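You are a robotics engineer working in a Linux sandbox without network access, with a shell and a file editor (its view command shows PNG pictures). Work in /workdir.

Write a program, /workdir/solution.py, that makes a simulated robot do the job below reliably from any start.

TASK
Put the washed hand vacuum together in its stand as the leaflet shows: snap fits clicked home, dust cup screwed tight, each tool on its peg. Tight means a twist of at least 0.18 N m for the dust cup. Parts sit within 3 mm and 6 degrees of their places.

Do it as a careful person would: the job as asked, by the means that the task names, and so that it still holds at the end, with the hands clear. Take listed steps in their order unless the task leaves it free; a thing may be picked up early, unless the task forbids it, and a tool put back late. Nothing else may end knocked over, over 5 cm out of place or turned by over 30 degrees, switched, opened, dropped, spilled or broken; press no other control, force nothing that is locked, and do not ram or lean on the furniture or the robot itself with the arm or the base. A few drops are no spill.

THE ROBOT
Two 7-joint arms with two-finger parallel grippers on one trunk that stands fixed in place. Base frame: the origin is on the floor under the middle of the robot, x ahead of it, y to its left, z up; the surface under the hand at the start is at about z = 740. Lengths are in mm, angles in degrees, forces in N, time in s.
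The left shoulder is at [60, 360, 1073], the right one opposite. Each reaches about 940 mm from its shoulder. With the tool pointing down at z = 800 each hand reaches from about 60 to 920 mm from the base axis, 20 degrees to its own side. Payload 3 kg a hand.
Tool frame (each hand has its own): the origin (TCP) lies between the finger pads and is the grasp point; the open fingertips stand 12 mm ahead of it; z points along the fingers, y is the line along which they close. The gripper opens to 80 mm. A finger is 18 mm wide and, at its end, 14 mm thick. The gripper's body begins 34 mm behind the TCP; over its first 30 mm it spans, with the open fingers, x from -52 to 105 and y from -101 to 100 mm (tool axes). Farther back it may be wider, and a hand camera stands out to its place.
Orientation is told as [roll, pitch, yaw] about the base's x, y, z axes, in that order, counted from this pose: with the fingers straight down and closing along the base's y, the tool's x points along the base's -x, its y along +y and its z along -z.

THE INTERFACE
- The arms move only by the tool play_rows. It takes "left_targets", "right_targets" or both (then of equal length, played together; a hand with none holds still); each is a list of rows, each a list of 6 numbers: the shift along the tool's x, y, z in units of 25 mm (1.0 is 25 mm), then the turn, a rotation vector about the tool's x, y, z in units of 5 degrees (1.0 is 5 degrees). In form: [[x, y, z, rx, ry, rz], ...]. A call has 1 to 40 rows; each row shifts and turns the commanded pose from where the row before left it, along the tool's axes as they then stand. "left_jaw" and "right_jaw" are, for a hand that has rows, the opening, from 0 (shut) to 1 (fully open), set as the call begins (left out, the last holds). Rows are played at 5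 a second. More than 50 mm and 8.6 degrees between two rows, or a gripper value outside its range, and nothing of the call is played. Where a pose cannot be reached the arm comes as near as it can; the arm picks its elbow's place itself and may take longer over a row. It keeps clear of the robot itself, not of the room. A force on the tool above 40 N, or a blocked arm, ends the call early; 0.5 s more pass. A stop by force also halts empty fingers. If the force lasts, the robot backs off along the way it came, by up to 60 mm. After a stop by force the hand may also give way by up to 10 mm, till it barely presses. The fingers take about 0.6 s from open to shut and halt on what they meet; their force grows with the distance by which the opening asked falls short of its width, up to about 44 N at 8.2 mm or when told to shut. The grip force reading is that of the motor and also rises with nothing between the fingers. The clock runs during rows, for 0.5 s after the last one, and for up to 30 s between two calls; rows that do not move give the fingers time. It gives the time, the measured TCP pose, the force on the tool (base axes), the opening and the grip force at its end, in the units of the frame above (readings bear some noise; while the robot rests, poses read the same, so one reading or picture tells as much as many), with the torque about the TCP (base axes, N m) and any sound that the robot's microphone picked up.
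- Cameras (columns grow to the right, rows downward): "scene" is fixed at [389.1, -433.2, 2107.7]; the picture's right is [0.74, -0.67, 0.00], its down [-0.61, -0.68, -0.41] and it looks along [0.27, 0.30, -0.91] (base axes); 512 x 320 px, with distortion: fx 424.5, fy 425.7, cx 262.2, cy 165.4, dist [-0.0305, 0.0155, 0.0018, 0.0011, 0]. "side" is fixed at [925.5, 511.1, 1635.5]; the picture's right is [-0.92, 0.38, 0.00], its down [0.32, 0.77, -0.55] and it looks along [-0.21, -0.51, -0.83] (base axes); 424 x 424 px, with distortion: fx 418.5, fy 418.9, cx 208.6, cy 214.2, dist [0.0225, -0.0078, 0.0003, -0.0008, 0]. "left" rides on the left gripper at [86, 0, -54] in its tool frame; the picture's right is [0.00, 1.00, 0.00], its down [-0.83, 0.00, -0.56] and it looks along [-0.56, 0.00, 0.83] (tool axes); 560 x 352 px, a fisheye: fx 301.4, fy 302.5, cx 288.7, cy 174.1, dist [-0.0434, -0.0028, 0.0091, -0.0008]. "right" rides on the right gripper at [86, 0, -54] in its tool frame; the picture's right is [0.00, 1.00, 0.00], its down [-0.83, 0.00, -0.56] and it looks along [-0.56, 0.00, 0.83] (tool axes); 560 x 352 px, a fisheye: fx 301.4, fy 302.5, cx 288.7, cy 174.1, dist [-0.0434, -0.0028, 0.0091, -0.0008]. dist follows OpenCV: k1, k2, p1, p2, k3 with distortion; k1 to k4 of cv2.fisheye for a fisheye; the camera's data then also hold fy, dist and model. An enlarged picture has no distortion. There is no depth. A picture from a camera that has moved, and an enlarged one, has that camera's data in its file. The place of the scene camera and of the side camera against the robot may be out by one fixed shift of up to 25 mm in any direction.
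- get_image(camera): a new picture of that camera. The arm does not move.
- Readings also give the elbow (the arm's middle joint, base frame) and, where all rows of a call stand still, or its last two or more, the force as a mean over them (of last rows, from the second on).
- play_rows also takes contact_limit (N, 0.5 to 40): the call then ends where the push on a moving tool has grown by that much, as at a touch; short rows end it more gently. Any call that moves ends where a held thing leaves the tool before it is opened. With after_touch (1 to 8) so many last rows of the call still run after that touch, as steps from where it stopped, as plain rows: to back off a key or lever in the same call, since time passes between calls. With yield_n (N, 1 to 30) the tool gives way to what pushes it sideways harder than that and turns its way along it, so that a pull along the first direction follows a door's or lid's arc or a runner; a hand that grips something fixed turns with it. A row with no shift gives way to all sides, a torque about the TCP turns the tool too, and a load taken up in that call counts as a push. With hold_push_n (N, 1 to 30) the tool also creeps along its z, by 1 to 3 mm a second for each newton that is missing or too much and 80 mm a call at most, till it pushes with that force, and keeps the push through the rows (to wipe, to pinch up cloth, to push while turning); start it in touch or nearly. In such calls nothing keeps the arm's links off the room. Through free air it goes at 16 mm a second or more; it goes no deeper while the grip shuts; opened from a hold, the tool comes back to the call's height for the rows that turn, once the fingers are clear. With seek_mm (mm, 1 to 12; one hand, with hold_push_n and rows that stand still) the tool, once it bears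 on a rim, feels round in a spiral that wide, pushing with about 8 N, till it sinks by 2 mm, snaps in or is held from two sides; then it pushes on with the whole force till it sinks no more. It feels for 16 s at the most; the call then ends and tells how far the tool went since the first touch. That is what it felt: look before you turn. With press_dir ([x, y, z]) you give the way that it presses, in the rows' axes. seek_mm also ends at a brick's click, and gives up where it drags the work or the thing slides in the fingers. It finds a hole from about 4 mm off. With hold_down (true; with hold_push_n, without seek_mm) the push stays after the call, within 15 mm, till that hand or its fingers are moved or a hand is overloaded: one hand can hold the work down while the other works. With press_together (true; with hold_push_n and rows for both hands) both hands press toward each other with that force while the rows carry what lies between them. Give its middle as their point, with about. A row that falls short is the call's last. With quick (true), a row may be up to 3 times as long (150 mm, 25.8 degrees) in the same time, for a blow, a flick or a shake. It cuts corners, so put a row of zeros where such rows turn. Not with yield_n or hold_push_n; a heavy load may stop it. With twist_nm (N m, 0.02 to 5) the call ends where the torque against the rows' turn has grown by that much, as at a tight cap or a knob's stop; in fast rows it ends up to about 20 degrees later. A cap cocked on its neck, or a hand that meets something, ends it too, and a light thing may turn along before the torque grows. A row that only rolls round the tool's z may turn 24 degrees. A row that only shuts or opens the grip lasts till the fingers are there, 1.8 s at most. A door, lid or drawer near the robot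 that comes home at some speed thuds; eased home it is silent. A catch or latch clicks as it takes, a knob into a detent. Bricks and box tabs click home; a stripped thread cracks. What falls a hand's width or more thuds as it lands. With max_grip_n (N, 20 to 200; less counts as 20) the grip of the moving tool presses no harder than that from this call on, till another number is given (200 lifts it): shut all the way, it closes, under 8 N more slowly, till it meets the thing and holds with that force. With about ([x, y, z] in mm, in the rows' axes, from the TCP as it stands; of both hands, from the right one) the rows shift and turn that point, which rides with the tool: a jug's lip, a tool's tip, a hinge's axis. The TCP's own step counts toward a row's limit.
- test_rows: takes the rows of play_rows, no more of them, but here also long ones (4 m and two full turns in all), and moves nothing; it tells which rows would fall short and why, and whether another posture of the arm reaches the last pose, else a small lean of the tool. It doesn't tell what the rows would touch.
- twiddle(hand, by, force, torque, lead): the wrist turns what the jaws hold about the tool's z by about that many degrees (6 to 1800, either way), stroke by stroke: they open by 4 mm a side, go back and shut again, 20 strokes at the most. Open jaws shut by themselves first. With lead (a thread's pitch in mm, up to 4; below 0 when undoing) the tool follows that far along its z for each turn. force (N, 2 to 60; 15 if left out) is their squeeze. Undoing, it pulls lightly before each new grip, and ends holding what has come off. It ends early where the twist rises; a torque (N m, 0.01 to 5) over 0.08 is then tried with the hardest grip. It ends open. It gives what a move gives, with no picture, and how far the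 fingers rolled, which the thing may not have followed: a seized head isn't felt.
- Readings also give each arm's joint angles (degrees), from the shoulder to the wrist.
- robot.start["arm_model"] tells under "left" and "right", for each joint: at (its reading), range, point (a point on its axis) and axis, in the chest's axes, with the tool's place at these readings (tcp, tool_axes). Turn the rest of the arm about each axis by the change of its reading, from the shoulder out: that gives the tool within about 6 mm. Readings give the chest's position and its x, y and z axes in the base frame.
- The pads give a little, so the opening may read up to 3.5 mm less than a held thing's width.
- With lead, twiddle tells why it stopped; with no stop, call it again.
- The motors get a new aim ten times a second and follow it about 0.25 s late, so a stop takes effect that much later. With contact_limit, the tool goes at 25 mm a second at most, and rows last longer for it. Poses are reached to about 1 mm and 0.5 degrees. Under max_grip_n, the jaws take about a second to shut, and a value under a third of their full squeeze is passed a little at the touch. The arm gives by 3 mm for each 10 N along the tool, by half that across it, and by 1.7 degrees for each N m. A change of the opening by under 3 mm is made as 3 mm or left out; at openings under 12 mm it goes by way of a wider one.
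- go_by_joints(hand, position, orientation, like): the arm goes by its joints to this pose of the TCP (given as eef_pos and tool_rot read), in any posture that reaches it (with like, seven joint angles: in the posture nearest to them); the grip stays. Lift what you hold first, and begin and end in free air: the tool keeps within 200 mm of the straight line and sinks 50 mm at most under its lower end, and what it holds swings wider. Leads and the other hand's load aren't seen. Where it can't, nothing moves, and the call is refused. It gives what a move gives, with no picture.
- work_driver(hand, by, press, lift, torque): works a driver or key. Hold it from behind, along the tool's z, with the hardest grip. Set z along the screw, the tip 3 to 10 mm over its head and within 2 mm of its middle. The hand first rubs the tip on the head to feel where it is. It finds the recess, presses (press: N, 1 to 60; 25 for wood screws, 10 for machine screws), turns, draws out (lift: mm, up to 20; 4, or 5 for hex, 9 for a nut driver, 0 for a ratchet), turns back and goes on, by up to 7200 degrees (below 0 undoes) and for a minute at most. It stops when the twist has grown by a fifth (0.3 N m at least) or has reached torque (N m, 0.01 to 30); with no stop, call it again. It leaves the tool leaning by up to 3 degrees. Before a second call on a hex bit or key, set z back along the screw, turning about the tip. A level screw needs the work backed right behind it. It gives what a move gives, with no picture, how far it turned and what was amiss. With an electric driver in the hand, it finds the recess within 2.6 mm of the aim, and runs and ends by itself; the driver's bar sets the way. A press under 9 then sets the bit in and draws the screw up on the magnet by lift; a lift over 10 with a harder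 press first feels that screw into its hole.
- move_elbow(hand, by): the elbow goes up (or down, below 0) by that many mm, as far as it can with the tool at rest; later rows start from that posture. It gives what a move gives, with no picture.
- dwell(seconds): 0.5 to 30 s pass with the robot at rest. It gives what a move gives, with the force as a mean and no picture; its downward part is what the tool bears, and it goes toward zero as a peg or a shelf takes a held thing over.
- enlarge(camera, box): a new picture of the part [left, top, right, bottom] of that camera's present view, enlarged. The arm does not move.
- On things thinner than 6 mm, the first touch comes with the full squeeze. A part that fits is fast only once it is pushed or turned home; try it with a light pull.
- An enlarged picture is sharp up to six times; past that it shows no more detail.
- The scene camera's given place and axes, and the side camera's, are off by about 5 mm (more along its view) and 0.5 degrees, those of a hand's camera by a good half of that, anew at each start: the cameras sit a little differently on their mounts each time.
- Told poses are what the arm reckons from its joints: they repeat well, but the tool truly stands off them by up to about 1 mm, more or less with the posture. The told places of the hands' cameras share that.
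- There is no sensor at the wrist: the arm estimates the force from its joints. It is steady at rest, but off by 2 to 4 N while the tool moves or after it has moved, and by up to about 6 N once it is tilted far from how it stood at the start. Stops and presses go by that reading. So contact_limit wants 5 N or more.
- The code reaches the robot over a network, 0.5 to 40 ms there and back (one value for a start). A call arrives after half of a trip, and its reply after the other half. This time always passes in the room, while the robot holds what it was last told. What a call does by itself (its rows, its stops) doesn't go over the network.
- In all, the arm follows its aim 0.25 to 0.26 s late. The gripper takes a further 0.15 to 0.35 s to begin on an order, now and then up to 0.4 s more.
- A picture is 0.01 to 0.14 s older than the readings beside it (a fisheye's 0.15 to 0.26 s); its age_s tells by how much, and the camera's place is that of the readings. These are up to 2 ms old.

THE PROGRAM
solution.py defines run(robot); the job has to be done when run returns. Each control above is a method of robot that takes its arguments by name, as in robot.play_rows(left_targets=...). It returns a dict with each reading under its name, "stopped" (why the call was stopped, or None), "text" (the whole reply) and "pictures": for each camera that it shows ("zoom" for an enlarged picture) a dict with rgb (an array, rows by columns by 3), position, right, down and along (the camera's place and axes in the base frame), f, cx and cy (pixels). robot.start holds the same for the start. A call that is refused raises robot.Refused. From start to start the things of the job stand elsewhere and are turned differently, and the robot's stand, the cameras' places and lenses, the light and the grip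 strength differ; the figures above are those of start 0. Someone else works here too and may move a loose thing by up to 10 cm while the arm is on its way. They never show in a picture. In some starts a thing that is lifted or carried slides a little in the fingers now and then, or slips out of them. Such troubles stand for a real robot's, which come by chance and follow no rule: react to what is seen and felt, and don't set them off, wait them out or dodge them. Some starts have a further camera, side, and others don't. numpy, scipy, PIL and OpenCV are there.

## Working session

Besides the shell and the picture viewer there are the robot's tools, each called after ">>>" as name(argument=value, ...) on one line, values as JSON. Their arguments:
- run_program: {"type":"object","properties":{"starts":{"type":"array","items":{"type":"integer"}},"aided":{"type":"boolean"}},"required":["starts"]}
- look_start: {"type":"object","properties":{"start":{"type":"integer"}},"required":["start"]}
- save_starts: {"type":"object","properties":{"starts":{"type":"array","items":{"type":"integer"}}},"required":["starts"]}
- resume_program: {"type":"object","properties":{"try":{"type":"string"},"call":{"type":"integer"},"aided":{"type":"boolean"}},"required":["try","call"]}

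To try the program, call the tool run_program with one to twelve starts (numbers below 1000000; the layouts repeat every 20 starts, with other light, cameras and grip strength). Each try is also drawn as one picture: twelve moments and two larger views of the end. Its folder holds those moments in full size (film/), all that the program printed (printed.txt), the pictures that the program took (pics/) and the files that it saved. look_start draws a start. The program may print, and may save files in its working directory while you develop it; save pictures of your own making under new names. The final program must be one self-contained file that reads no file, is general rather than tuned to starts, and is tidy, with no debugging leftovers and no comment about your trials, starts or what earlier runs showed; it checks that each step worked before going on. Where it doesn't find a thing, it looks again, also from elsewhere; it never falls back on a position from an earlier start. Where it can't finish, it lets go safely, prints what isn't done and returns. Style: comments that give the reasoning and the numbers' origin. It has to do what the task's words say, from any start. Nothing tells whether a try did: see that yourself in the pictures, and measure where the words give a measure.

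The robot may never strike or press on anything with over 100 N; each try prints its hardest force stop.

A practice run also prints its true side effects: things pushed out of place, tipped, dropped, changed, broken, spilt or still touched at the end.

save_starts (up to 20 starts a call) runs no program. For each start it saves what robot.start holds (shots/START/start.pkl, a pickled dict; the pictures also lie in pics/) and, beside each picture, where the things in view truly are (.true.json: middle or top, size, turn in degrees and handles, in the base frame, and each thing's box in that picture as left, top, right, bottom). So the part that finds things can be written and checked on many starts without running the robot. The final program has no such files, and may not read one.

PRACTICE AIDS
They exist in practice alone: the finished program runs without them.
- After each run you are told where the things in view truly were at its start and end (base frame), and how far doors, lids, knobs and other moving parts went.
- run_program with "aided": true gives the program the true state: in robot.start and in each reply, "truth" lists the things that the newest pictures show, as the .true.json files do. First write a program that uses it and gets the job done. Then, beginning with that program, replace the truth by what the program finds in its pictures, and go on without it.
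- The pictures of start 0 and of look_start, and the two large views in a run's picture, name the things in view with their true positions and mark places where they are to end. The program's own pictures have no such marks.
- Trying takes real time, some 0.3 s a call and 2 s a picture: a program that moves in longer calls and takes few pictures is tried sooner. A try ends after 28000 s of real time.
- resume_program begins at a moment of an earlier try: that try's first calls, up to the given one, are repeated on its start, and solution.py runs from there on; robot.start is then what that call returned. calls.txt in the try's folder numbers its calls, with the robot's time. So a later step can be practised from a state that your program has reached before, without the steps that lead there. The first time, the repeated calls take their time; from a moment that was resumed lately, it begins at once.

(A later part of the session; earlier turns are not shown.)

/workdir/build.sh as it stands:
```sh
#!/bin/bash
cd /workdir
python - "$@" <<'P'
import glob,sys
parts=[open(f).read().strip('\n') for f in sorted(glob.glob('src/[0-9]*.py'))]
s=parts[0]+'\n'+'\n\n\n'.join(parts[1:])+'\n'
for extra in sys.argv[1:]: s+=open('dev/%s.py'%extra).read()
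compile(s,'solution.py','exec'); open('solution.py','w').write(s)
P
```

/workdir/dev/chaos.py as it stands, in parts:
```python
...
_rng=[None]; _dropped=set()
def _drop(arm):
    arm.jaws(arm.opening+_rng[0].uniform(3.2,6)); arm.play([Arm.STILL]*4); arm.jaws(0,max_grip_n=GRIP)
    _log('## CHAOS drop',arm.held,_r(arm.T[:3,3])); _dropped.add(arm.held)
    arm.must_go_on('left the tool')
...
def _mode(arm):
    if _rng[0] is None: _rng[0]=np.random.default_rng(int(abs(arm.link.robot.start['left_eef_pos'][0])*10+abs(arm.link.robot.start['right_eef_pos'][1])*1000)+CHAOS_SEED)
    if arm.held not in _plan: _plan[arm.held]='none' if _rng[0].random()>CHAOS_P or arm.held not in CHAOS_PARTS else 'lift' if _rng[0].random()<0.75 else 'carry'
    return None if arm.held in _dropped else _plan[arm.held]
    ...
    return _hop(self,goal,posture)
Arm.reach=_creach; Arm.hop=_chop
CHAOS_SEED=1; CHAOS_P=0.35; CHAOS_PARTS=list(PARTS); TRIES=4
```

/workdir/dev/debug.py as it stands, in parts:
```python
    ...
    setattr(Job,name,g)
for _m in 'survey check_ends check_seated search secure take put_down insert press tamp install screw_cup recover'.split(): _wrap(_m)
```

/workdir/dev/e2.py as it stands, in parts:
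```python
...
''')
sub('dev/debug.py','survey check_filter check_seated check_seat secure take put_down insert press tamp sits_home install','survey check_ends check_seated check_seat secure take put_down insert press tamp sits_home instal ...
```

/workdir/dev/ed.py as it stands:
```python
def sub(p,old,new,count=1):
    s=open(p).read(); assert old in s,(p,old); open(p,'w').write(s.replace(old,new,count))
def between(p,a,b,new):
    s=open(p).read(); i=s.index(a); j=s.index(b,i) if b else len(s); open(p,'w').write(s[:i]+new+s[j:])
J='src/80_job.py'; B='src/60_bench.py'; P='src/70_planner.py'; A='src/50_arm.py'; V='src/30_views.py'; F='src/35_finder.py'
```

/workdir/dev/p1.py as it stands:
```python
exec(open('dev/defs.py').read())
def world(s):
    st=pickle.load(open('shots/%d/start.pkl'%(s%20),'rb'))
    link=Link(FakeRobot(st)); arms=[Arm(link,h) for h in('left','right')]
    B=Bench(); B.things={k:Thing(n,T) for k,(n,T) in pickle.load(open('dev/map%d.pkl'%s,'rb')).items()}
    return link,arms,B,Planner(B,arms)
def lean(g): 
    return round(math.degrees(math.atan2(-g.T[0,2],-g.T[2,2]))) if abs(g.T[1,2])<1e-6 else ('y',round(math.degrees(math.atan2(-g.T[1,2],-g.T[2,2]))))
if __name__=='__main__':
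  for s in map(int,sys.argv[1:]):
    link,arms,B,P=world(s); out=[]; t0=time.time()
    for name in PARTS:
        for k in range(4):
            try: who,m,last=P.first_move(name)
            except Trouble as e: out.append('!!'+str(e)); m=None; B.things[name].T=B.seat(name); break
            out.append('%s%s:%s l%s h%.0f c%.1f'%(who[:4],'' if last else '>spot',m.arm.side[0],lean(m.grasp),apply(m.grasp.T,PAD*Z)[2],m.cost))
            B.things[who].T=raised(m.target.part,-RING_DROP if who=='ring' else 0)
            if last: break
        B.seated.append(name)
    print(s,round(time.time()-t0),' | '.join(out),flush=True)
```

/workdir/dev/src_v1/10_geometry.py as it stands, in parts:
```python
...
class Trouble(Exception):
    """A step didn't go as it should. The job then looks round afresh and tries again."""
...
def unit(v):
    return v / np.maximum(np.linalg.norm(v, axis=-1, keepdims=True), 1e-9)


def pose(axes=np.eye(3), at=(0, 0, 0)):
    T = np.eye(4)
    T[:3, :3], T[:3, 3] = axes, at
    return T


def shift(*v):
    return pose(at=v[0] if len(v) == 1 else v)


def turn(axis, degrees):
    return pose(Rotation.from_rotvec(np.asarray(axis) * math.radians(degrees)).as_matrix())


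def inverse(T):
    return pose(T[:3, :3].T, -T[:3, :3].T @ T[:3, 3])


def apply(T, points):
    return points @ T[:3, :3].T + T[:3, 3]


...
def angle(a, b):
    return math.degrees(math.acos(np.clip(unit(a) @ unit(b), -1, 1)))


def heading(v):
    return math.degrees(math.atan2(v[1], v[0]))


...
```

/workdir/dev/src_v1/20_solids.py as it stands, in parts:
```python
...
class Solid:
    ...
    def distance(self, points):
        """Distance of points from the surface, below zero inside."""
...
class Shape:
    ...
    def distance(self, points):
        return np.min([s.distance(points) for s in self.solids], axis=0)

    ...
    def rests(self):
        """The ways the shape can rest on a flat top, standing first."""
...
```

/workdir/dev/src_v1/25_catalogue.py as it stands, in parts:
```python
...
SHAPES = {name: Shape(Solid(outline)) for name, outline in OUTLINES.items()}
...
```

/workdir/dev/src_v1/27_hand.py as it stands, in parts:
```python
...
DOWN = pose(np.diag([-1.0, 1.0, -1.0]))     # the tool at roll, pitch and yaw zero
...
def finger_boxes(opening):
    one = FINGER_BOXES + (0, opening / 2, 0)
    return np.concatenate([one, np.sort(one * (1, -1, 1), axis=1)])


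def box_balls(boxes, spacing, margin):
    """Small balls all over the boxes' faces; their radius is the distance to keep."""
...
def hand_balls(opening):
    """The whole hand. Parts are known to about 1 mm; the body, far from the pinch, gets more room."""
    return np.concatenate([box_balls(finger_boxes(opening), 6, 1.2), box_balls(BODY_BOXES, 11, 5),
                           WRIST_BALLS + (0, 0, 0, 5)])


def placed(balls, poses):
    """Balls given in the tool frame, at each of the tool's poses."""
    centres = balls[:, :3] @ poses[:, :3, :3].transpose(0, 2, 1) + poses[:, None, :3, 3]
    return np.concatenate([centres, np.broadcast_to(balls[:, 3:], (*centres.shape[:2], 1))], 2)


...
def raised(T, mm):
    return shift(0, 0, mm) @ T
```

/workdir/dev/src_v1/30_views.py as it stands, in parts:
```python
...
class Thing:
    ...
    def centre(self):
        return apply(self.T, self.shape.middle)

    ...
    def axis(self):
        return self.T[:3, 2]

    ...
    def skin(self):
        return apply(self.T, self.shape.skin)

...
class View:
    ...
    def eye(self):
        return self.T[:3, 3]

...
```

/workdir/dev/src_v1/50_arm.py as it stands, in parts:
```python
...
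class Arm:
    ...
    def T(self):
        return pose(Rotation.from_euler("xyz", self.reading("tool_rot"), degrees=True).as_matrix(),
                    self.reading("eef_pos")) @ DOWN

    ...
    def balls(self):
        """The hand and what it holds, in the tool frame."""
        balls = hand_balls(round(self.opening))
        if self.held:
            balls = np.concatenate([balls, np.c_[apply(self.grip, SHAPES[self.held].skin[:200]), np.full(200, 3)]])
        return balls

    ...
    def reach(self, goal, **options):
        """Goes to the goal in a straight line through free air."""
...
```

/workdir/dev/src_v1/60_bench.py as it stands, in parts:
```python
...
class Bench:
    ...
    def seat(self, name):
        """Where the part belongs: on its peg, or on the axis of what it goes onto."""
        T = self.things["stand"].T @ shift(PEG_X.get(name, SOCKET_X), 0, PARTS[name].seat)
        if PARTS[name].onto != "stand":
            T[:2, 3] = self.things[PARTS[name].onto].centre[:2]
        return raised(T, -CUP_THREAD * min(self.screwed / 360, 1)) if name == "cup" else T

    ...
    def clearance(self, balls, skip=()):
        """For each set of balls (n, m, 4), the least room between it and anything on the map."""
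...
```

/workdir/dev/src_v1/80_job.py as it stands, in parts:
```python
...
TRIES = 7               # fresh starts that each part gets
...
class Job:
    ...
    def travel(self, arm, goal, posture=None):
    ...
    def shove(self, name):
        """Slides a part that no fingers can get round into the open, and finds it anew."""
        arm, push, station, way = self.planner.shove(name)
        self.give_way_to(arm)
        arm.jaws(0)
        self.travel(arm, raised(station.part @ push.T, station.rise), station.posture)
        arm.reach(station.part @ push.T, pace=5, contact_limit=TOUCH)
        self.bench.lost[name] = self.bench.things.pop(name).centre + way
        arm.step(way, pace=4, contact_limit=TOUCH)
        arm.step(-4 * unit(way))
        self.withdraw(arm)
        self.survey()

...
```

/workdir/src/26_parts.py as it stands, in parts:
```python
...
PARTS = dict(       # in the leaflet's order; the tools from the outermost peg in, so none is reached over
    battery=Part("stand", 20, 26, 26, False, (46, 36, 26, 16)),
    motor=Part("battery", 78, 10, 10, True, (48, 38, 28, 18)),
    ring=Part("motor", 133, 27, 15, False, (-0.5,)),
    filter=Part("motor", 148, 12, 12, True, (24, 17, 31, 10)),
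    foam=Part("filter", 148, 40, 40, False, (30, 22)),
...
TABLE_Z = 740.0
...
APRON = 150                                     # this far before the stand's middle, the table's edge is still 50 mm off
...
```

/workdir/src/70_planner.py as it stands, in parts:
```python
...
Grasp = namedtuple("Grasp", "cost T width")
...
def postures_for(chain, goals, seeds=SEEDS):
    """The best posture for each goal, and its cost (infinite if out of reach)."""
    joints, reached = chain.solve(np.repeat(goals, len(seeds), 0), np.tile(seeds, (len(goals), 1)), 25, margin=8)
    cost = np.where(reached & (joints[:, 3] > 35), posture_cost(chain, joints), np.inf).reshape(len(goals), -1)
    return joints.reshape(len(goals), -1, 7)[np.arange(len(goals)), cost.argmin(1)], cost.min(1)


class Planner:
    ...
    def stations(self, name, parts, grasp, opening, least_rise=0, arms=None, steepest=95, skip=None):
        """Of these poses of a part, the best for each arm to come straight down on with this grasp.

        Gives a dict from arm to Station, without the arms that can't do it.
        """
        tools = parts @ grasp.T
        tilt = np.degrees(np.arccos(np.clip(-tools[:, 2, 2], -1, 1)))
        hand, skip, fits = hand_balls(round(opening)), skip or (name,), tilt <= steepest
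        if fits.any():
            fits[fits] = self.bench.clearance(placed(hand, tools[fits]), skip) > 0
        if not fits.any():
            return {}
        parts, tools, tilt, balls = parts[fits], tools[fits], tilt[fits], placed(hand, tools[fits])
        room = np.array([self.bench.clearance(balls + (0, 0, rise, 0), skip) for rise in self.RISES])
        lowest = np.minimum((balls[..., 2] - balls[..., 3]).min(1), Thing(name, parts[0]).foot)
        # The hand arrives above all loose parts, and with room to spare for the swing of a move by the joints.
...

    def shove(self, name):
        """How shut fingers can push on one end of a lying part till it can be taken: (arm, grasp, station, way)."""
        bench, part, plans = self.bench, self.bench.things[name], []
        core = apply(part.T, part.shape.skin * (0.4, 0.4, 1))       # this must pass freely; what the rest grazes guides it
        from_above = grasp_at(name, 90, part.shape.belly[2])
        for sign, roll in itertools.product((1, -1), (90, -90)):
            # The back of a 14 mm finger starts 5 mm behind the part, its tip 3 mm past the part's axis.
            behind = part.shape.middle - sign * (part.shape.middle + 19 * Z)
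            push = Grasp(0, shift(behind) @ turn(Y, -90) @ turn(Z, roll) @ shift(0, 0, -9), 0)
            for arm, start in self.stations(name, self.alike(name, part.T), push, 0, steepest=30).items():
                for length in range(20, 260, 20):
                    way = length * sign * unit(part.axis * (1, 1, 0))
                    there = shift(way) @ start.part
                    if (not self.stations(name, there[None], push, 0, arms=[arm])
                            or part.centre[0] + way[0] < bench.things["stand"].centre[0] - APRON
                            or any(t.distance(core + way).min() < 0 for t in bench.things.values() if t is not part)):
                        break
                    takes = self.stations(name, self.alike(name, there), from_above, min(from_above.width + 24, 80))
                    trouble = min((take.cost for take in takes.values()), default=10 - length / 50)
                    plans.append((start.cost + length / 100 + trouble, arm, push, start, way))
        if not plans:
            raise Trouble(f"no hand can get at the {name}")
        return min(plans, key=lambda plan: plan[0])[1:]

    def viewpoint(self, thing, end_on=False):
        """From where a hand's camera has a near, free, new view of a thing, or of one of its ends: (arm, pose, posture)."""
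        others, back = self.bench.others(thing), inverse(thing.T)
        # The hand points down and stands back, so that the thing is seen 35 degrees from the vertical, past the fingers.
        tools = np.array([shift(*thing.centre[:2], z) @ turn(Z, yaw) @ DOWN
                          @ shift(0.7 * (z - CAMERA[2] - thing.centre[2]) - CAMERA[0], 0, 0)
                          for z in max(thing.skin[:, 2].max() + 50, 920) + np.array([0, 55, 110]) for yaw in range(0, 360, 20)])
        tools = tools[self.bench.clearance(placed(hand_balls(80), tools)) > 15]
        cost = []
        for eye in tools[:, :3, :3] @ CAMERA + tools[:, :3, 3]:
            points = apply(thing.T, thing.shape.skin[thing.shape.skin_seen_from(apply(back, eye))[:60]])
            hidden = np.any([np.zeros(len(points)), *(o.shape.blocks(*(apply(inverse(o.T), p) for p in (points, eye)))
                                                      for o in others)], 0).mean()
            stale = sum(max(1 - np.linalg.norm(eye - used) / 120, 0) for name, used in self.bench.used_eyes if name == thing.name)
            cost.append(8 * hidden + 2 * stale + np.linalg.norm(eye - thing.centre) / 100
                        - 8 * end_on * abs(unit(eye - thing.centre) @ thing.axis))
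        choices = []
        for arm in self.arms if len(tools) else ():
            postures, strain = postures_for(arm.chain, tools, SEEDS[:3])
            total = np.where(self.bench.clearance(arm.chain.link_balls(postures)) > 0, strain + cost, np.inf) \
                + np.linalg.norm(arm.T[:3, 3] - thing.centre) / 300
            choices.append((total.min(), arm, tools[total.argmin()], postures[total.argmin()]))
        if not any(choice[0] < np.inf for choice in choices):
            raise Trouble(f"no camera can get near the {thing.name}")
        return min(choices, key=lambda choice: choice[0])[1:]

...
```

```bash
cd /workdir && export OMP_NUM_THREADS=1 OPENBLAS_NUM_THREADS=1 && tail -n +20 /tmp/a.txt; tail -n +7 /tmp/b.txt; kill -- -$(cat /tmp/bash_jobs.1000/1ae909aa9918/pid); cat /tmp/a.txt /tmp/b.txt > dev/mc1.txt; python - <<'E'
exec(open('dev/ed.py').read())
between(P,'    def shove(self, name):','    def viewpoint(','''    def pushes(self, part, degrees):
        """Yields the ways that a part can be pushed at that heading, each with the tool poses from which that can start."""
        bench, ahead, fingers = self.bench, turn(Z, degrees), box_balls(finger_boxes(0), 6, 0)
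        leans = [np.eye(4), *(turn(Z, toward) @ turn(Y, lean) for lean in (15, 30, 45) for toward in range(0, 360, 45))]
        tools = np.array([shift(part.centre) @ ahead @ lean @ turn(Z, roll) @ DOWN @ shift(0, 0, -12)
                          for lean in leans for roll in range(0, 360, 30)])
        # The shut fingers reach just below the part's middle, and begin a few mm behind it (or inside the ring).
        tools[:, 2, 3] += max(part.centre[2] - 3, part.foot + 1.8) - placed(fingers, tools)[..., 2].min(1)
        tools = np.concatenate([some[np.abs(part.distance(placed(fingers, some)[..., :3]).min(1) - 7) < 3]
                                for some in (shift(-back * ahead[:3, 0]) @ tools for back in range(0, 90, 5))])
        # The part's core and the strip under it must pass freely; what the rest grazes only guides it.
        core = apply(part.T, part.shape.skin * (0.4, 0.4, 1))
        core[::2, 2] = np.maximum(core[::2, 2] - part.shape.radius, part.foot) + 3
        others = [thing for thing in bench.things.values() if thing is not part and thing.distance(core).min() > 0]
        for way in np.outer(range(0, 220, 15), ahead[:3, 0]):
            if len(tools):
                tools = tools[bench.clearance(placed(hand_balls(0), shift(way) @ tools), (part.name,)) > 0]
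            if (not len(tools) or any(thing.distance(core + way).min() < 0 for thing in others)
                    or part.centre[0] + way[0] < bench.things["stand"].centre[0] - APRON):
                return
            if np.linalg.norm(way) > 20:
                yield way, tools

    def shove(self, name):
        """How to push a part into the open: the arm, its station (the tool points down from that), and the way."""
        part = self.bench.things[name]

        def crowding(way):
            """The taller a neighbour, the farther it keeps the hand off."""
            return sum(max(1 - t.distance(part.skin + way).min() / (30 + t.skin[:, 2].max() - TABLE_Z), 0) ** 2
                       for t in self.bench.things.values() if t is not part) + np.linalg.norm(way) / 600

        rolls = part.shape.round and name != "ring" and abs(part.axis[2]) < 0.3     # pushed sideways, it might not stop
        pushes = [push for more in range(0, 360, 180 if rolls else 30) for push in self.pushes(part, heading(part.axis) + more)]
        fingertips = Grasp(0, DOWN, 0)
        for way, tools in sorted(pushes, key=lambda push: crowding(push[0])):
            starts = self.stations(name, tools @ DOWN, fingertips, 0, skip=())
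            for arm, start in sorted(starts.items(), key=lambda item: item[1].cost):
                if self.stations(name, (shift(way) @ start.part)[None], fingertips, 0, arms=[arm]):
                    return arm, start, way
        raise Trouble(f"no hand can get at the {name}")

''')
sub(P,'skip or (name,), tilt','(name,) if skip is None else skip, tilt')
sub(J,'''        arm, push, station, way = self.planner.shove(name)''','''        arm, station, way = self.planner.shove(name)''')
sub(J,'station.part @ push.T','station.part @ DOWN',2)
E
cat > dev/p7.py <<'E'
exec(open('dev/p5.py').read().split("\nif __name__")[0])
import re,resource
cases=[]; pend=[]
for l in open('dev/mc2.txt'):
    if l.startswith(('NONE','shove')): pend.append([float(x) for x in re.findall(r'-?\d+\.?\d*',l)])
    elif not l.startswith('other'): cases+=[(l.split()[0],c) for c in pend]; pend=[]
for name,c in cases[int(sys.argv[1])::2]:
    link,arms,B,P=world(int(c[0]))
    for o in PARTS:
        if o==name: break
        B.things[o].T=B.seat(o); B.seated.append(o)
    ax=unit(np.array(c[4:7])); sh=SHAPES[name]
    R=turn(Y,angle(ax,Z)) if name=='ring' else pose(min(sh.rests(),key=lambda r:abs(r[2,2]-ax[2]))[:3,:3])
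    B.things[name]=t=Thing(name,shift(B.seat('battery')[:3,3]+c[1:4])@turn(Z,heading(ax))@R@shift(-sh.middle)); t0=time.time()
    try: arm,st,way=P.shove(name); r='%s way %s tilt %.0f c%.1f'%(arm.side,way.round(),angle(st.part[:3,2],Z),st.cost)
    except Trouble as e: r='NONE'
    print(name,c,r,'%.0fs'%(time.time()-t0),resource.getrusage(0).ru_maxrss//1024,flush=True)
E
```

```text
NONE 109 from socket [ -56. -137.   10.] axis [ 0.21  0.97 -0.14]
NONE 102 from socket [  19. -232.   10.] axis [-0.56 -0.82 -0.14]
NONE 111 from socket [ -49. -154.   10.] axis [-0.68 -0.72 -0.14]
other 100 from socket [  26. -198.   12.] axis [-0.4  -0.92 -0.03]
shove 101 from socket [ -89. -211.   -8.] axis [-0.17  0.98 -0.03]
crevice {'halt': 13, 'NONE': 4, 'other': 1, 'direct': 1, 'shove': 1} 584
battery {'halt': 8, 'direct': 12} 217
NONE 115 from socket [ 45. -51.  36.] axis [ 0.62  0.02 -0.79]
NONE 110 from socket [ 39. -61.  36.] axis [-0.56  0.25 -0.79]
cup {'direct': 12, 'NONE': 2, 'halt': 6} 432
motor {'halt': 6, 'direct': 14} 199
NONE 101 from socket [ -12. -323.   12.] axis [ 0. -0. -1.]
NONE 114 from socket [  -4. -254.    6.] axis [-0.  0. -1.]
```

```bash
cd /workdir && export OMP_NUM_THREADS=1 OPENBLAS_NUM_THREADS=1 && (cat dev/mc1.txt; echo brush; cat <<'E'
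NONE 100 from socket [ 13. -40.  20.] axis [ 0.21 -0.74  0.64]
NONE 103 from socket [ 41. -31.  16.] axis [ 0.29 -0.5   0.82]
NONE 108 from socket [76. 28. -5.] axis [0.41 0.09 0.91]
NONE 117 from socket [39.  6. 24.] axis [ 0.9  -0.26  0.34]
NONE 110 from socket [-25.  26.  24.] axis [-0.62  0.71  0.34]
NONE 109 from socket [  3. -58.   2.5] axis [0. 0. 1.]
ring
E
) > dev/mc2.txt; (timeout 550 python dev/p7.py 0 > /tmp/a.txt 2>&1 & timeout 550 python dev/p7.py 1 > /tmp/b.txt 2>&1; wait); cat /tmp/a.txt /tmp/b.txt | sed 's/\.0,/,/g' | tr -s ' '
```

```text
strainer [109, -0, 75, -0, -0.76, -0.65, 0.0] NONE 2s 188
cone [105, 91, -20, -2, 0.84, 0.21, -0.5] NONE 15s 274
cone [104, 40, -176, 18, 0.1, -0.86, -0.5] right way [ 116. -156. 0.] tilt 30 c1.2 38s 274
mattress [107, 46, -197, 12, 0.33, 0.93, -0.14] right way [ 99. -35. 0.] tilt 15 c0.8 45s 282
crevice [103, 29, -129, 43, -0, 0, -1.0] right way [ 83. -143. 0.] tilt 15 c0.8 22s 282
crevice [102, 19, -232, 10, -0.56, -0.82, -0.14] right way [150. -11. 0.] tilt 45 c0.5 21s 282
crevice [101, -89, -211, -8, -0.17, 0.98, -0.03] right way [-58. 69. 0.] tilt 15 c0.1 18s 282
filter [112, -40, 30, 13, 0.22, 0.98, 0.0] right way [ -46. -205. 0.] tilt 45 c2.4 2s 282
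filter [108, 49, 13, 20, 0, 0, -1.0] left way [ 15. -26. 0.] tilt 45 c2.2 16s 282
cup [115, 45, -51, 36, 0.62, 0.02, -0.79] right way [90. 3. 0.] tilt 45 c0.4 15s 282
brush [101, -12, -323, 12, 0, -0, -1.0] right way [-130. 75. 0.] tilt 15 c0.0 15s 282
ring [100, 13, -40, 20, 0.21, -0.74, 0.64] right way [29. 8. 0.] tilt 45 c0.9 9s 315
ring [108, 76, 28, -5, 0.41, 0.09, 0.91] left way [ 10. -44. 0.] tilt 15 c0.3 11s 393
ring [110, -25, 26, 24, -0.62, 0.71, 0.34] left way [-34. -30. 0.] tilt 45 c2.1 6s 393
strainer [103, -49, 13, 20, -0.37, -0.93, 0.0] right way [ -78. -195. 0.] tilt 45 c0.5 2s 179
cone [110, 34, -154, 18, 0.52, -0.69, -0.5] right way [ 20. -164. 0.] tilt 30 c0.4 31s 266
cone [119, 88, -34, -2, -0.69, -0.52, -0.5] NONE 17s 271
mattress [119, -89, -248, -8, 0.98, 0.16, -0.14] right way [-56. 21. 0.] tilt 15 c0.2 16s 271
crevice [109, -56, -137, 10, 0.21, 0.97, -0.14] right way [-86. -27. 0.] tilt 30 c1.5 22s 271
crevice [111, -49, -154, 10, -0.68, -0.72, -0.14] right way [ -42. -175. 0.] tilt 15 c0.3 20s 271
filter [110, -15, 72, -7, -0.76, -0.65, 0.0] NONE 2s 271
filter [116.other 100 from socket [ 53. -220. 15.] axis [-0.89 -0.46 0.07]
NONE 105 from socket [ 20. -176. 26.] axis [ 0. 0. -1.]
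, -1.0] right way [-39. -23. 0.] tilt 45 c0.7 13s 271
cup [110, 39, -61, 36, -0.56, 0.25, -0.79] right way [ 55. -24. 0.] tilt 45 c0.5 20s 271
brush [114, -4, -254, 6, -0, 0, -1.0] right way [105. -0. 0.] tilt 15 c0.1 15s 271
ring [103, 41, -31, 16, 0.29, -0.5, 0.82] NONE 21s 433
ring [117, 39, 6, 24, 0.9, -0.26, 0.34] left way [ 11. -44. 0.] tilt 45 c0.9 13s 433
ring [109, 3, -58, 2.5, 0, 0, 1.0] right way [-26. -15. 0.] tilt 30 c1.8 19s 433
```

```bash
cd /workdir && export OMP_NUM_THREADS=1 OPENBLAS_NUM_THREADS=1 && ps -eo pid,args | grep "[d]ev/p5" ; cat > /tmp/d.py <<'E'
exec(open('dev/p5.py').read().split("\nif __name__")[0])
for name,c in [('cone',[105, 91, -20, -2, 0.84, 0.21, -0.5]),('ring',[103, 41, -31, 16, 0.29, -0.5, 0.82])]:
    link,arms,B,P=world(int(c[0]))
    for o in PARTS:
        if o==name: break
        B.things[o].T=B.seat(o); B.seated.append(o)
    ax=unit(np.array(c[4:7])); sh=SHAPES[name]
    R=turn(Y,angle(ax,Z)) if name=='ring' else pose(min(sh.rests(),key=lambda r:abs(r[2,2]-ax[2]))[:3,:3])
    B.things[name]=t=Thing(name,shift(B.seat('battery')[:3,3]+c[1:4])@turn(Z,heading(ax))@R@shift(-sh.middle)); t0=time.time()
    print(name,t.centre,t.foot,B.things['leaflet'].T[:3,3])
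    for d in range(0,360,45):
        ps=list(P.pushes(t,d))
        if not ps: print(d,'-'); continue
        way,tools=ps[0]
        up=np.min([B.clearance(placed(hand_balls(0),shift(0,0,r)@tools)) for r in P.RISES[:7]],0)>0
        print(d,[len(p[1]) for p in ps],'up',up.sum(),'reach',[np.isfinite(postures_for(a.chain,tools)[1]).sum() for a in arms],len(P.stations(name,tools@DOWN,Grasp(0,DOWN,0),0,skip=())))
E
python /tmp/d.py
```

```text
cone [818.72964166  -3.98650467 757.96345333] 740.1986922974055 [890.56892298 -89.93414148 740.0016316 ]
0 -
45 -
90 [11, 5, 3, 2] up 11 reach [np.int64(0), np.int64(1)] 1
135 -
180 -
225 -
270 [2] up 2 reach [np.int64(0), np.int64(0)] 0
315 -
ring [819.04784862  34.50566387 775.96687599] 759.7766081544526 [946.86284686 -41.37807881 739.99864092]
0 -
45 [16, 2] up 16 reach [np.int64(0), np.int64(0)] 0
90 -
135 -
180 -
225 [4] up 4 reach [np.int64(0), np.int64(0)] 0
270 [2, 2, 2, 2, 2, 2, 2, 2, 2, 2, 1] up 2 reach [np.int64(0), np.int64(0)] 0
315 -
```

```bash
cd /workdir && export OMP_NUM_THREADS=1 OPENBLAS_NUM_THREADS=1 && python - <<'E'
exec(open('dev/ed.py').read())
between(P,'''        part = self.bench.things[name]

        def crowding''','''            starts = self.stations(''','''        part, fingertips = self.bench.things[name], Grasp(0, DOWN, 0)
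        rolls = part.shape.round and name != "ring" and abs(part.axis[2]) < 0.3

        def cost(way):
            """The taller a neighbour, the farther it keeps the hand off. And a part that is set rolling may not stop."""
            crowding = sum(max(1 - t.distance(part.skin + way).min() / (30 + t.skin[:, 2].max() - TABLE_Z), 0) ** 2
                           for t in self.bench.things.values() if t is not part)
            return crowding + np.linalg.norm(way) / 600 + 10 * rolls * np.linalg.norm(np.cross(unit(way), part.axis))

        pushes = [push for more in range(0, 360, 30) for push in self.pushes(part, heading(part.axis) + more)]
        for way, tools in sorted(pushes, key=lambda push: cost(push[0])):
''')
sub('dev/debug.py',"screw_cup recover'","screw_cup recover shove'")
sub('dev/chaos.py',"'lift' if _rng[0].random()<0.75 else 'carry'","_rng[0].choice(['lift','carry','near'],p=CHAOS_MODES)")
sub('dev/chaos.py',"Arm.reach=_creach;",'''_insert=Job.insert
def _cinsert(self,arm,station):
    if _mode(arm)=='near':
        g=raised(station.part,station.rise)@inverse(arm.grip); self.travel(arm,g,station.posture)
        for _ in range(20):
            a=_rng[0].uniform(0,6.28); d=_rng[0].uniform(25,55)*np.array([math.cos(a),math.sin(a),0])
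            if self.bench.clearance(placed(arm.balls(),np.array([shift(d)@g,shift(d/2)@g]))).min()>10: arm.reach(shift(d)@g); break
        _drop(arm)
    return _insert(self,arm,station)
Job.insert=_cinsert
Arm.reach=_creach;''')
between('dev/chaos.py','CHAOS_SEED=1;',None,'CHAOS_SEED=2; CHAOS_P=0.3; CHAOS_PARTS=list(PARTS); TRIES=4; CHAOS_MODES=[0,0.15,0.85]\n')
sub('dev/chaos.py',"_rng[0].random()>CHAOS_P or","_rng[0].random()>(0.8 if arm.held=='ring' else CHAOS_P) or")
E
./build.sh debug chaos
```

```text
(no output)
```

>>> run_program(starts=[2000,2003,2006,2007,2010,2013,2016,2018], aided=true)

```text
start 2000: the program ran to its end; ended at 1029 s after 633 calls; force stops 0; side effects: none; picture: runs/050_start2000/film.png
truly, at the start (base frame, mm): battery pack middle [825.0, 358.0, 780.0], turned 67.0 degrees; sealing ring middle [761.0, 222.0, 760.0], turned -84.0 degrees; foam sleeve middle [666.0, 312.0, 764.0], turned -84.0 degrees; mesh strainer middle [664.0, 200.0, 768.0], turned -160.0 degrees; extension tube middle [819.0, -249.0, 796.0], turned -167.0 degrees; crevice nozzle middle [785.0, -319.0, 788.0], turned -13.0 degrees; dusting brush middle [717.0, -256.0, 772.0], turned 91.0 degrees; mattress nozzle middle [891.0, -448.0, 769.0], turned -29.0 degrees; motor unit middle [728.0, 305.0, 770.0], turned 150.0 degrees; pleated filter middle [830.0, 263.0, 758.0], turned -5.0 degrees; dust cup middle [846.0, -307.0, 771.0], turned 98.0 degrees; nose cone middle [652.0, -302.0, 765.0], turned -91.0 degrees; vacuum stand middle [778.0, -30.0, 763.0], turned -90.0 degrees; nozzle tray middle [753.0, -330.0, 745.0], turned -90.0 degrees; vacuum parts tray middle [756.0, 271.0, 751.0], turned -84.0 degrees
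truly, at the end (base frame, mm): battery pack middle [778.0, 65.0, 794.0], turned 38.0 degrees; sealing ring middle [824.0, 134.0, 742.0], turned 6.0 degrees; foam sleeve middle [666.0, 312.0, 764.0], turned -84.0 degrees; mesh strainer middle [664.0, 200.0, 768.0], turned -160.0 degrees; extension tube middle [819.0, -249.0, 796.0], turned -167.0 degrees; crevice nozzle middle [785.0, -319.0, 788.0], turned -13.0 degrees; dusting brush middle [717.0, -256.0, 772.0], turned 91.0 degrees; mattress nozzle middle [891.0, -448.0, 769.0], turned -29.0 degrees; motor unit middle [778.0, 65.0, 859.0], turned 127.0 degrees; pleated filter middle [830.0, 266.0, 759.0], turned 83.0 degrees; dust cup middle [846.0, -307.0, 771.0], turned 98.0 degrees; nose cone middle [652.0, -302.0, 765.0], turned -91.0 degrees
the motor isn't where it was
the ring slipped out of the fingers
the ring isn't to be seen
the ring isn't to be seen
the ring isn't to be seen
Not done: the ring isn't in its place; the filter isn't in its place; the foam isn't in its place; the strainer isn't in its place; the cup isn't in its place; the cone isn't in its place; the mattress isn't in its place; the brush isn't in its place; the crevice isn't in its place; the tube isn't in its place; the cup isn't screwed tight

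start 2003: the program ran to its end; ended at 1052 s after 557 calls; force stops 0; side effects: none; picture: runs/050_start2003/film.png
truly, at the start (base frame, mm): battery pack middle [839.0, 331.0, 780.0], turned -95.0 degrees; sealing ring middle [746.0, 239.0, 760.0], turned -95.0 degrees; foam sleeve middle [656.0, 354.0, 764.0], turned 43.0 degrees; mesh strainer middle [652.0, 284.0, 768.0], turned 47.0 degrees; extension tube middle [778.0, -355.0, 796.0], turned -86.0 degrees; crevice nozzle middle [686.0, -297.0, 788.0], turned -77.0 degrees; dusting brush middle [690.0, -428.0, 772.0], turned -114.0 degrees; mattress nozzle middle [797.0, -285.0, 775.0], turned -79.0 degrees; motor unit middle [736.0, 356.0, 770.0], turned -178.0 degrees; pleated filter middle [801.0, 222.0, 758.0], turned 27.0 degrees; dust cup middle [875.0, -298.0, 782.0], turned -91.0 degrees; nose cone middle [873.0, -398.0, 765.0], turned -91.0 degrees; vacuum stand middle [778.0, -30.0, 763.0], turned -90.0 degrees; nozzle tray middle [789.0, -346.0, 745.0], turned -91.0 degrees; vacuum parts tray middle [750.0, 288.0, 751.0], turned -95.0 degrees
truly, at the end (base frame, mm): battery pack middle [967.0, 250.0, 764.0], turned -24.0 degrees; sealing ring middle [746.0, 239.0, 760.0], turned -94.0 degrees; foam sleeve middle [656.0, 354.0, 764.0], turned 43.0 degrees; mesh strainer middle [652.0, 285.0, 768.0], turned 47.0 degrees; extension tube middle [778.0, -355.0, 796.0], turned -86.0 degrees; crevice nozzle middle [686.0, -297.0, 788.0], turned -77.0 degrees; dusting brush middle [690.0, -428.0, 772.0], turned -114.0 degrees; mattress nozzle middle [797.0, -285.0, 775.0], turned -79.0 degrees; motor unit middle [736.0, 337.0, 771.0], turned -88.0 degrees; pleated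 filter middle [803.0, 220.0, 758.0], turned -61.0 degrees; dust cup middle [875.0, -298.0, 782.0], turned -91.0 degrees; nose cone middle [873.0, -398.0, 765.0], turned -91.0 degrees
the battery slipped out of the fingers
no hand can get at the battery
no hand can get at the battery
no hand can get at the battery
Not done: the battery isn't in its place; the motor isn't in its place; the ring isn't in its place; the filter isn't in its place; the foam isn't in its place; the strainer isn't in its place; the cup isn't in its place; the cone isn't in its place; the mattress isn't in its place; the brush isn't in its place; the crevice isn't in its place; the tube isn't in its place; the cup isn't screwed tight

start 2006: the program ran to its end; ended at 1077 s after 611 calls; force stops 0; side effects: none; picture: runs/050_start2006/film.png
truly, at the start (base frame, mm): battery pack middle [754.0, 280.0, 780.0], turned -85.0 degrees; sealing ring middle [679.0, 173.0, 760.0], turned -85.0 degrees; foam sleeve middle [780.0, 227.0, 764.0], turned 94.0 degrees; mesh strainer middle [579.0, 200.0, 768.0], turned 0.0 degrees; extension tube middle [669.0, -325.0, 796.0], turned -95.0 degrees; crevice nozzle middle [548.0, -305.0, 788.0], turned -15.0 degrees; dusting brush middle [586.0, -467.0, 772.0], turned 102.0 degrees; mattress nozzle middle [607.0, -383.0, 775.0], turned 151.0 degrees; motor unit middle [688.0, 255.0, 771.0], turned 5.0 degrees; pleated filter middle [658.0, 307.0, 758.0], turned -100.0 degrees; dust cup middle [727.0, -350.0, 770.0], turned -106.0 degrees; nose cone middle [682.0, -461.0, 765.0], turned -136.0 degrees; vacuum stand middle [678.0, -80.0, 763.0], turned -90.0 degrees; vacuum parts tray middle [674.0, 223.0, 751.0],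 turned -85.0 degrees; nozzle tray middle [633.0, -396.0, 745.0], turned -92.0 degrees; vacuum leaflet middle [954.0, -67.0, 873.0], turned -94.0 degrees
truly, at the end (base frame, mm): battery pack middle [678.0, 15.0, 794.0], turned -101.0 degrees; sealing ring middle [678.0, 14.0, 876.0], turned -102.0 degrees; foam sleeve middle [679.0, 14.0, 906.0], turned 75.0 degrees; mesh strainer middle [680.0, 15.0, 911.0], turned -16.0 degrees; extension tube middle [678.0, -55.0, 810.0], turned -157.0 degrees; crevice nozzle middle [678.0, -100.0, 802.0], turned 90.0 degrees; dusting brush middle [678.0, -145.0, 786.0], turned 177.0 degrees; mattress nozzle middle [678.0, -190.0, 789.0], turned 89.0 degrees; motor unit middle [678.0, 15.0, 859.0], turned 153.0 degrees; pleated filter middle [678.0, 15.0, 908.0], turned 90.0 degrees; dust cup middle [678.0, 15.0, 914.0], turned -88.0 degrees; nose cone middle [678.0, 15.0, 960.0], turned -92.0 degrees; nozzle tray middle [633.0, -396.0, 745.0], turned -92.0 degrees
the tube slipped out of the fingers
The vacuum is put together.

start 2007: the program ran to its end; ended at 826 s after 457 calls; force stops 0; side effects: none; picture: runs/050_start2007/film.png
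truly, at the start (base frame, mm): battery pack middle [740.0, 366.0, 780.0], turned -91.0 degrees; sealing ring middle [654.0, 267.0, 760.0], turned -91.0 degrees; foam sleeve middle [543.0, 388.0, 764.0], turned 73.0 degrees; mesh strainer middle [583.0, 284.0, 768.0], turned -116.0 degrees; extension tube middle [609.0, -340.0, 796.0], turned 91.0 degrees; crevice nozzle middle [648.0, -277.0, 788.0], turned -119.0 degrees; dusting brush middle [547.0, -356.0, 772.0], turned 85.0 degrees; mattress nozzle middle [641.0, -199.0, 775.0], turned 81.0 degrees; motor unit middle [623.0, 367.0, 770.0], turned -40.0 degrees; pleated filter middle [719.0, 248.0, 758.0], turned 50.0 degrees; dust cup middle [727.0, -257.0, 770.0], turned -127.0 degrees; nose cone middle [693.0, -360.0, 765.0], turned 84.0 degrees; vacuum parts tray middle [655.0, 317.0, 751.0], turned -91.0 degrees; nozzle tray middle [650.0, -288.0, 745.0], turned -92.0 degrees; vacuum stand middle [678.0, 20.0, 763.0], turned -90.0 degrees
truly, at the end (base frame, mm): battery pack middle [678.0, 115.0, 794.0], turned -121.0 degrees; sealing ring middle [675.0, 56.0, 762.0], turned -121.0 degrees; foam sleeve middle [543.0, 388.0, 764.0], turned 73.0 degrees; mesh strainer middle [583.0, 284.0, 768.0], turned -116.0 degrees; extension tube middle [609.0, -340.0, 796.0], turned 91.0 degrees; crevice nozzle middle [648.0, -277.0, 788.0], turned -119.0 degrees; dusting brush middle [547.0, -356.0, 772.0], turned 85.0 degrees; mattress nozzle middle [641.0, -199.0, 775.0], turned 81.0 degrees; motor unit middle [678.0, 115.0, 859.0], turned 130.0 degrees; pleated filter middle [717.0, 249.0, 758.0], turned 143.0 degrees; dust cup middle [727.0, -257.0, 770.0], turned -127.0 degrees; nose cone middle [693.0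, -360.0, 765.0], turned 84.0 degrees; vacuum parts tray middle [655.0, 317.0, 751.0], turned -91.0 degrees; nozzle tray middle [650.0, -288.0, 745.0], turned -92.0 degrees
the ring slipped out of the fingers
the ring isn't in the fingers as it should be
no hand can get at the ring
no hand can get at the ring
Not done: the ring isn't in its place; the filter isn't in its place; the foam isn't in its place; the strainer isn't in its place; the cup isn't in its place; the cone isn't in its place; the mattress isn't in its place; the brush isn't in its place; the crevice isn't in its place; the tube isn't in its place; the cup isn't screwed tight

start 2010: the program ran to its end; ended at 2837 s after 1634 calls; force stops 0; side effects: vac tube on the floor; picture: runs/050_start2010/film.png
truly, at the start (base frame, mm): battery pack middle [838.0, 370.0, 780.0], turned -90.0 degrees; sealing ring middle [753.0, 270.0, 760.0], turned -90.0 degrees; foam sleeve middle [658.0, 343.0, 764.0], turned 151.0 degrees; mesh strainer middle [677.0, 262.0, 768.0], turned -128.0 degrees; extension tube middle [702.0, -275.0, 796.0], turned -152.0 degrees; crevice nozzle middle [650.0, -186.0, 788.0], turned 35.0 degrees; dusting brush middle [771.0, -289.0, 772.0], turned -178.0 degrees; mattress nozzle middle [627.0, -263.0, 775.0], turned 118.0 degrees; motor unit middle [758.0, 386.0, 770.0], turned 139.0 degrees; pleated filter middle [820.0, 240.0, 758.0], turned -17.0 degrees; dust cup middle [790.0, -214.0, 770.0], turned -120.0 degrees; nose cone middle [850.0, -294.0, 765.0], turned -81.0 degrees; vacuum parts tray middle [753.0, 320.0, 751.0], turned -90.0 degrees
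truly, at the end (base frame, mm): battery pack middle [778.0, 115.0, 794.0], turned -108.0 degrees; sealing ring middle [779.0, 115.0, 876.0], turned 27.0 degrees; foam sleeve middle [779.0, 115.0, 906.0], turned 117.0 degrees; mesh strainer middle [779.0, 114.0, 911.0], turned 2.0 degrees; extension tube middle [302.0, -16.0, 12.0], turned -137.0 degrees; crevice nozzle middle [778.0, 1.0, 802.0], turned -90.0 degrees; dusting brush middle [778.0, -45.0, 786.0], turned -148.0 degrees; mattress nozzle middle [778.0, -90.0, 789.0], turned 90.0 degrees; motor unit middle [778.0, 115.0, 859.0], turned 77.0 degrees; pleated filter middle [778.0, 115.0, 908.0], turned 104.0 degrees; dust cup middle [778.0, 115.0, 914.0], turned 46.0 degrees; nose cone middle [778.0, 115.0, 960.0], turned 1.0 degrees
the motor isn't where it was
the ring slipped out of the fingers
no hand can get at the ring
the motor isn't where it was
the foam slipped out of the fingers
the strainer slipped out of the fingers
the cup slipped out of the fingers
the cone isn't where it was
the cone slipped out of the fingers
the tube slipped out of the fingers
no hand can get at the tube
no hand can get at the tube
no hand can get at the tube
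Not done: the tube isn't in its place

start 2013: the program ran to its end; ended at 884 s after 560 calls; force stops 0; side effects: none; picture: runs/050_start2013/film.png
truly, at the start (base frame, mm): battery pack middle [615.0, 385.0, 780.0], turned -27.0 degrees; sealing ring middle [684.0, 247.0, 760.0], turned -106.0 degrees; foam sleeve middle [795.0, 254.0, 764.0], turned -27.0 degrees; mesh strainer middle [622.0, 288.0, 768.0], turned 153.0 degrees; extension tube middle [727.0, -218.0, 796.0], turned -8.0 degrees; crevice nozzle middle [742.0, -342.0, 788.0], turned -110.0 degrees; dusting brush middle [655.0, -287.0, 772.0], turned -73.0 degrees; mattress nozzle middle [620.0, -233.0, 775.0], turned -97.0 degrees; motor unit middle [702.0, 345.0, 770.0], turned -49.0 degrees; pleated filter middle [777.0, 187.0, 758.0], turned -177.0 degrees; dust cup middle [836.0, -281.0, 770.0], turned 162.0 degrees; nose cone middle [682.0, -361.0, 765.0], turned -96.0 degrees; nozzle tray middle [730.0, -310.0, 745.0], turned -90.0 degrees; vacuum stand middle [728.0, -30.0, 763.0], turned -90.0 degrees; vacuum parts tray middle [697.0, 296.0, 751.0], turned -106.0 degrees; vacuum leaflet middle [984.0, -27.0, 873.0], turned -90.0 degrees
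truly, at the end (base frame, mm): battery pack middle [728.0, 65.0, 794.0], turned -57.0 degrees; sealing ring middle [729.0, 283.0, 748.0], turned 148.0 degrees; foam sleeve middle [795.0, 254.0, 764.0], turned -27.0 degrees; mesh strainer middle [622.0, 288.0, 768.0], turned 153.0 degrees; extension tube middle [727.0, -218.0, 796.0], turned -8.0 degrees; crevice nozzle middle [742.0, -342.0, 788.0], turned -110.0 degrees; dusting brush middle [655.0, -287.0, 772.0], turned -73.0 degrees; mattress nozzle middle [620.0, -233.0, 775.0], turned -97.0 degrees; motor unit middle [728.0, 65.0, 859.0], turned 168.0 degrees; pleated filter middle [777.0, 189.0, 759.0], turned 119.0 degrees; dust cup middle [836.0, -281.0, 770.0], turned 162.0 degrees; nose cone middle [682.0, -361.0, 765.0], turned -96.0 degrees; vacuum parts tray middle [697.0, 296.0, 751.0], turned -106.0 degrees
the motor isn't where it was
the ring slipped out of the fingers
the ring isn't in the fingers as it should be
the jaws find no light grip
the ring isn't in the fingers as it should be
Not done: the ring isn't in its place; the filter isn't in its place; the foam isn't in its place; the strainer isn't in its place; the cup isn't in its place; the cone isn't in its place; the mattress isn't in its place; the brush isn't in its place; the crevice isn't in its place; the tube isn't in its place; the cup isn't screwed tight

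start 2016: the program ran to its end; ended at 904 s after 552 calls; force stops 0; side effects: none; picture: runs/050_start2016/film.png
truly, at the start (base frame, mm): battery pack middle [742.0, 368.0, 780.0], turned 175.0 degrees; sealing ring middle [630.0, 279.0, 760.0], turned -96.0 degrees; foam sleeve middle [573.0, 344.0, 764.0], turned -70.0 degrees; mesh strainer middle [541.0, 411.0, 768.0], turned 76.0 degrees; extension tube middle [621.0, -229.0, 796.0], turned -166.0 degrees; crevice nozzle middle [801.0, -174.0, 782.0], turned 137.0 degrees; dusting brush middle [620.0, -333.0, 772.0], turned 64.0 degrees; mattress nozzle middle [555.0, -237.0, 775.0], turned -56.0 degrees; motor unit middle [675.0, 382.0, 770.0], turned -28.0 degrees; pleated filter middle [736.0, 244.0, 758.0], turned -79.0 degrees; dust cup middle [722.0, -257.0, 770.0], turned -124.0 degrees; nose cone middle [696.0, -355.0, 765.0], turned 125.0 degrees; vacuum stand middle [678.0, 20.0, 763.0], turned -90.0 degrees; nozzle tray middle [652.0, -280.0, 745.0], turned -91.0 degrees; vacuum parts tray middle [635.0, 329.0, 751.0], turned -96.0 degrees; vacuum leaflet middle [944.0, 52.0, 873.0], turned -87.0 degrees
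truly, at the end (base frame, mm): battery pack middle [678.0, 115.0, 794.0], turned 145.0 degrees; sealing ring middle [667.0, 44.0, 762.0], turned 100.0 degrees; foam sleeve middle [573.0, 344.0, 764.0], turned -70.0 degrees; mesh strainer middle [541.0, 411.0, 768.0], turned 76.0 degrees; extension tube middle [621.0, -229.0, 796.0], turned -166.0 degrees; crevice nozzle middle [801.0, -174.0, 782.0], turned 137.0 degrees; dusting brush middle [620.0, -333.0, 772.0], turned 64.0 degrees; mattress nozzle middle [555.0, -237.0, 775.0], turned -56.0 degrees; motor unit middle [678.0, 115.0, 859.0], turned 70.0 degrees; pleated filter middle [735.0, 246.0, 758.0], turned 109.0 degrees; dust cup middle [722.0, -257.0, 770.0], turned -124.0 degrees; nose cone middle [696.0, -355.0, 765.0], turned 125.0 degrees; vacuum parts tray middle [635.0, 329.0, 751.0], turned -96.0 degrees; nozzle tray middle [652.0, -280.0, 745.0], turned -91.0 degrees
the motor isn't where it was
the ring slipped out of the fingers
the ring isn't in the fingers as it should be
the ring isn't in the fingers as it should be
the jaws find no light grip
Not done: the ring isn't in its place; the filter isn't in its place; the foam isn't in its place; the strainer isn't in its place; the cup isn't in its place; the cone isn't in its place; the mattress isn't in its place; the brush isn't in its place; the crevice isn't in its place; the tube isn't in its place; the cup isn't screwed tight

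start 2018: the program ran to its end; ended at 1267 s after 690 calls; force stops 0; side effects: none; picture: runs/050_start2018/film.png
truly, at the start (base frame, mm): battery pack middle [798.0, 293.0, 780.0], turned -98.0 degrees; sealing ring middle [700.0, 205.0, 760.0], turned -98.0 degrees; foam sleeve middle [629.0, 280.0, 764.0], turned 157.0 degrees; mesh strainer middle [616.0, 217.0, 768.0], turned -98.0 degrees; extension tube middle [720.0, -250.0, 796.0], turned 93.0 degrees; crevice nozzle middle [582.0, -231.0, 782.0], turned 22.0 degrees; dusting brush middle [672.0, -420.0, 772.0], turned -74.0 degrees; mattress nozzle middle [635.0, -328.0, 775.0], turned -10.0 degrees; motor unit middle [717.0, 330.0, 770.0], turned 4.0 degrees; pleated filter middle [817.0, 200.0, 758.0], turned 69.0 degrees; dust cup middle [800.0, -270.0, 770.0], turned 88.0 degrees; nose cone middle [813.0, -416.0, 765.0], turned -20.0 degrees; vacuum stand middle [728.0, -30.0, 763.0], turned -90.0 degrees; vacuum parts tray middle [707.0, 255.0, 751.0], turned -98.0 degrees; nozzle tray middle [728.0, -342.0, 745.0], turned -90.0 degrees
truly, at the end (base frame, mm): battery pack middle [728.0, 65.0, 794.0], turned -122.0 degrees; sealing ring middle [769.0, 18.0, 762.0], turned -141.0 degrees; foam sleeve middle [629.0, 280.0, 764.0], turned 157.0 degrees; mesh strainer middle [616.0, 217.0, 768.0], turned -98.0 degrees; extension tube middle [720.0, -250.0, 796.0], turned 93.0 degrees; crevice nozzle middle [582.0, -231.0, 782.0], turned 22.0 degrees; dusting brush middle [672.0, -420.0, 772.0], turned -74.0 degrees; mattress nozzle middle [635.0, -328.0, 775.0], turned -10.0 degrees; motor unit middle [728.0, 65.0, 859.0], turned 98.0 degrees; pleated filter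 middle [820.0, 205.0, 759.0], turned -20.0 degrees; dust cup middle [800.0, -270.0, 770.0], turned 88.0 degrees; nose cone middle [813.0, -416.0, 765.0], turned -20.0 degrees; nozzle tray middle [728.0, -342.0, 745.0], turned -90.0 degrees
the battery slipped out of the fingers
the ring slipped out of the fingers
the jaws find no light grip
no hand can get at the ring
no hand can get at the ring
Not done: the ring isn't in its place; the filter isn't in its place; the foam isn't in its place; the strainer isn't in its place; the cup isn't in its place; the cone isn't in its place; the mattress isn't in its place; the brush isn't in its place; the crevice isn't in its place; the tube isn't in its place; the cup isn't screwed tight
```

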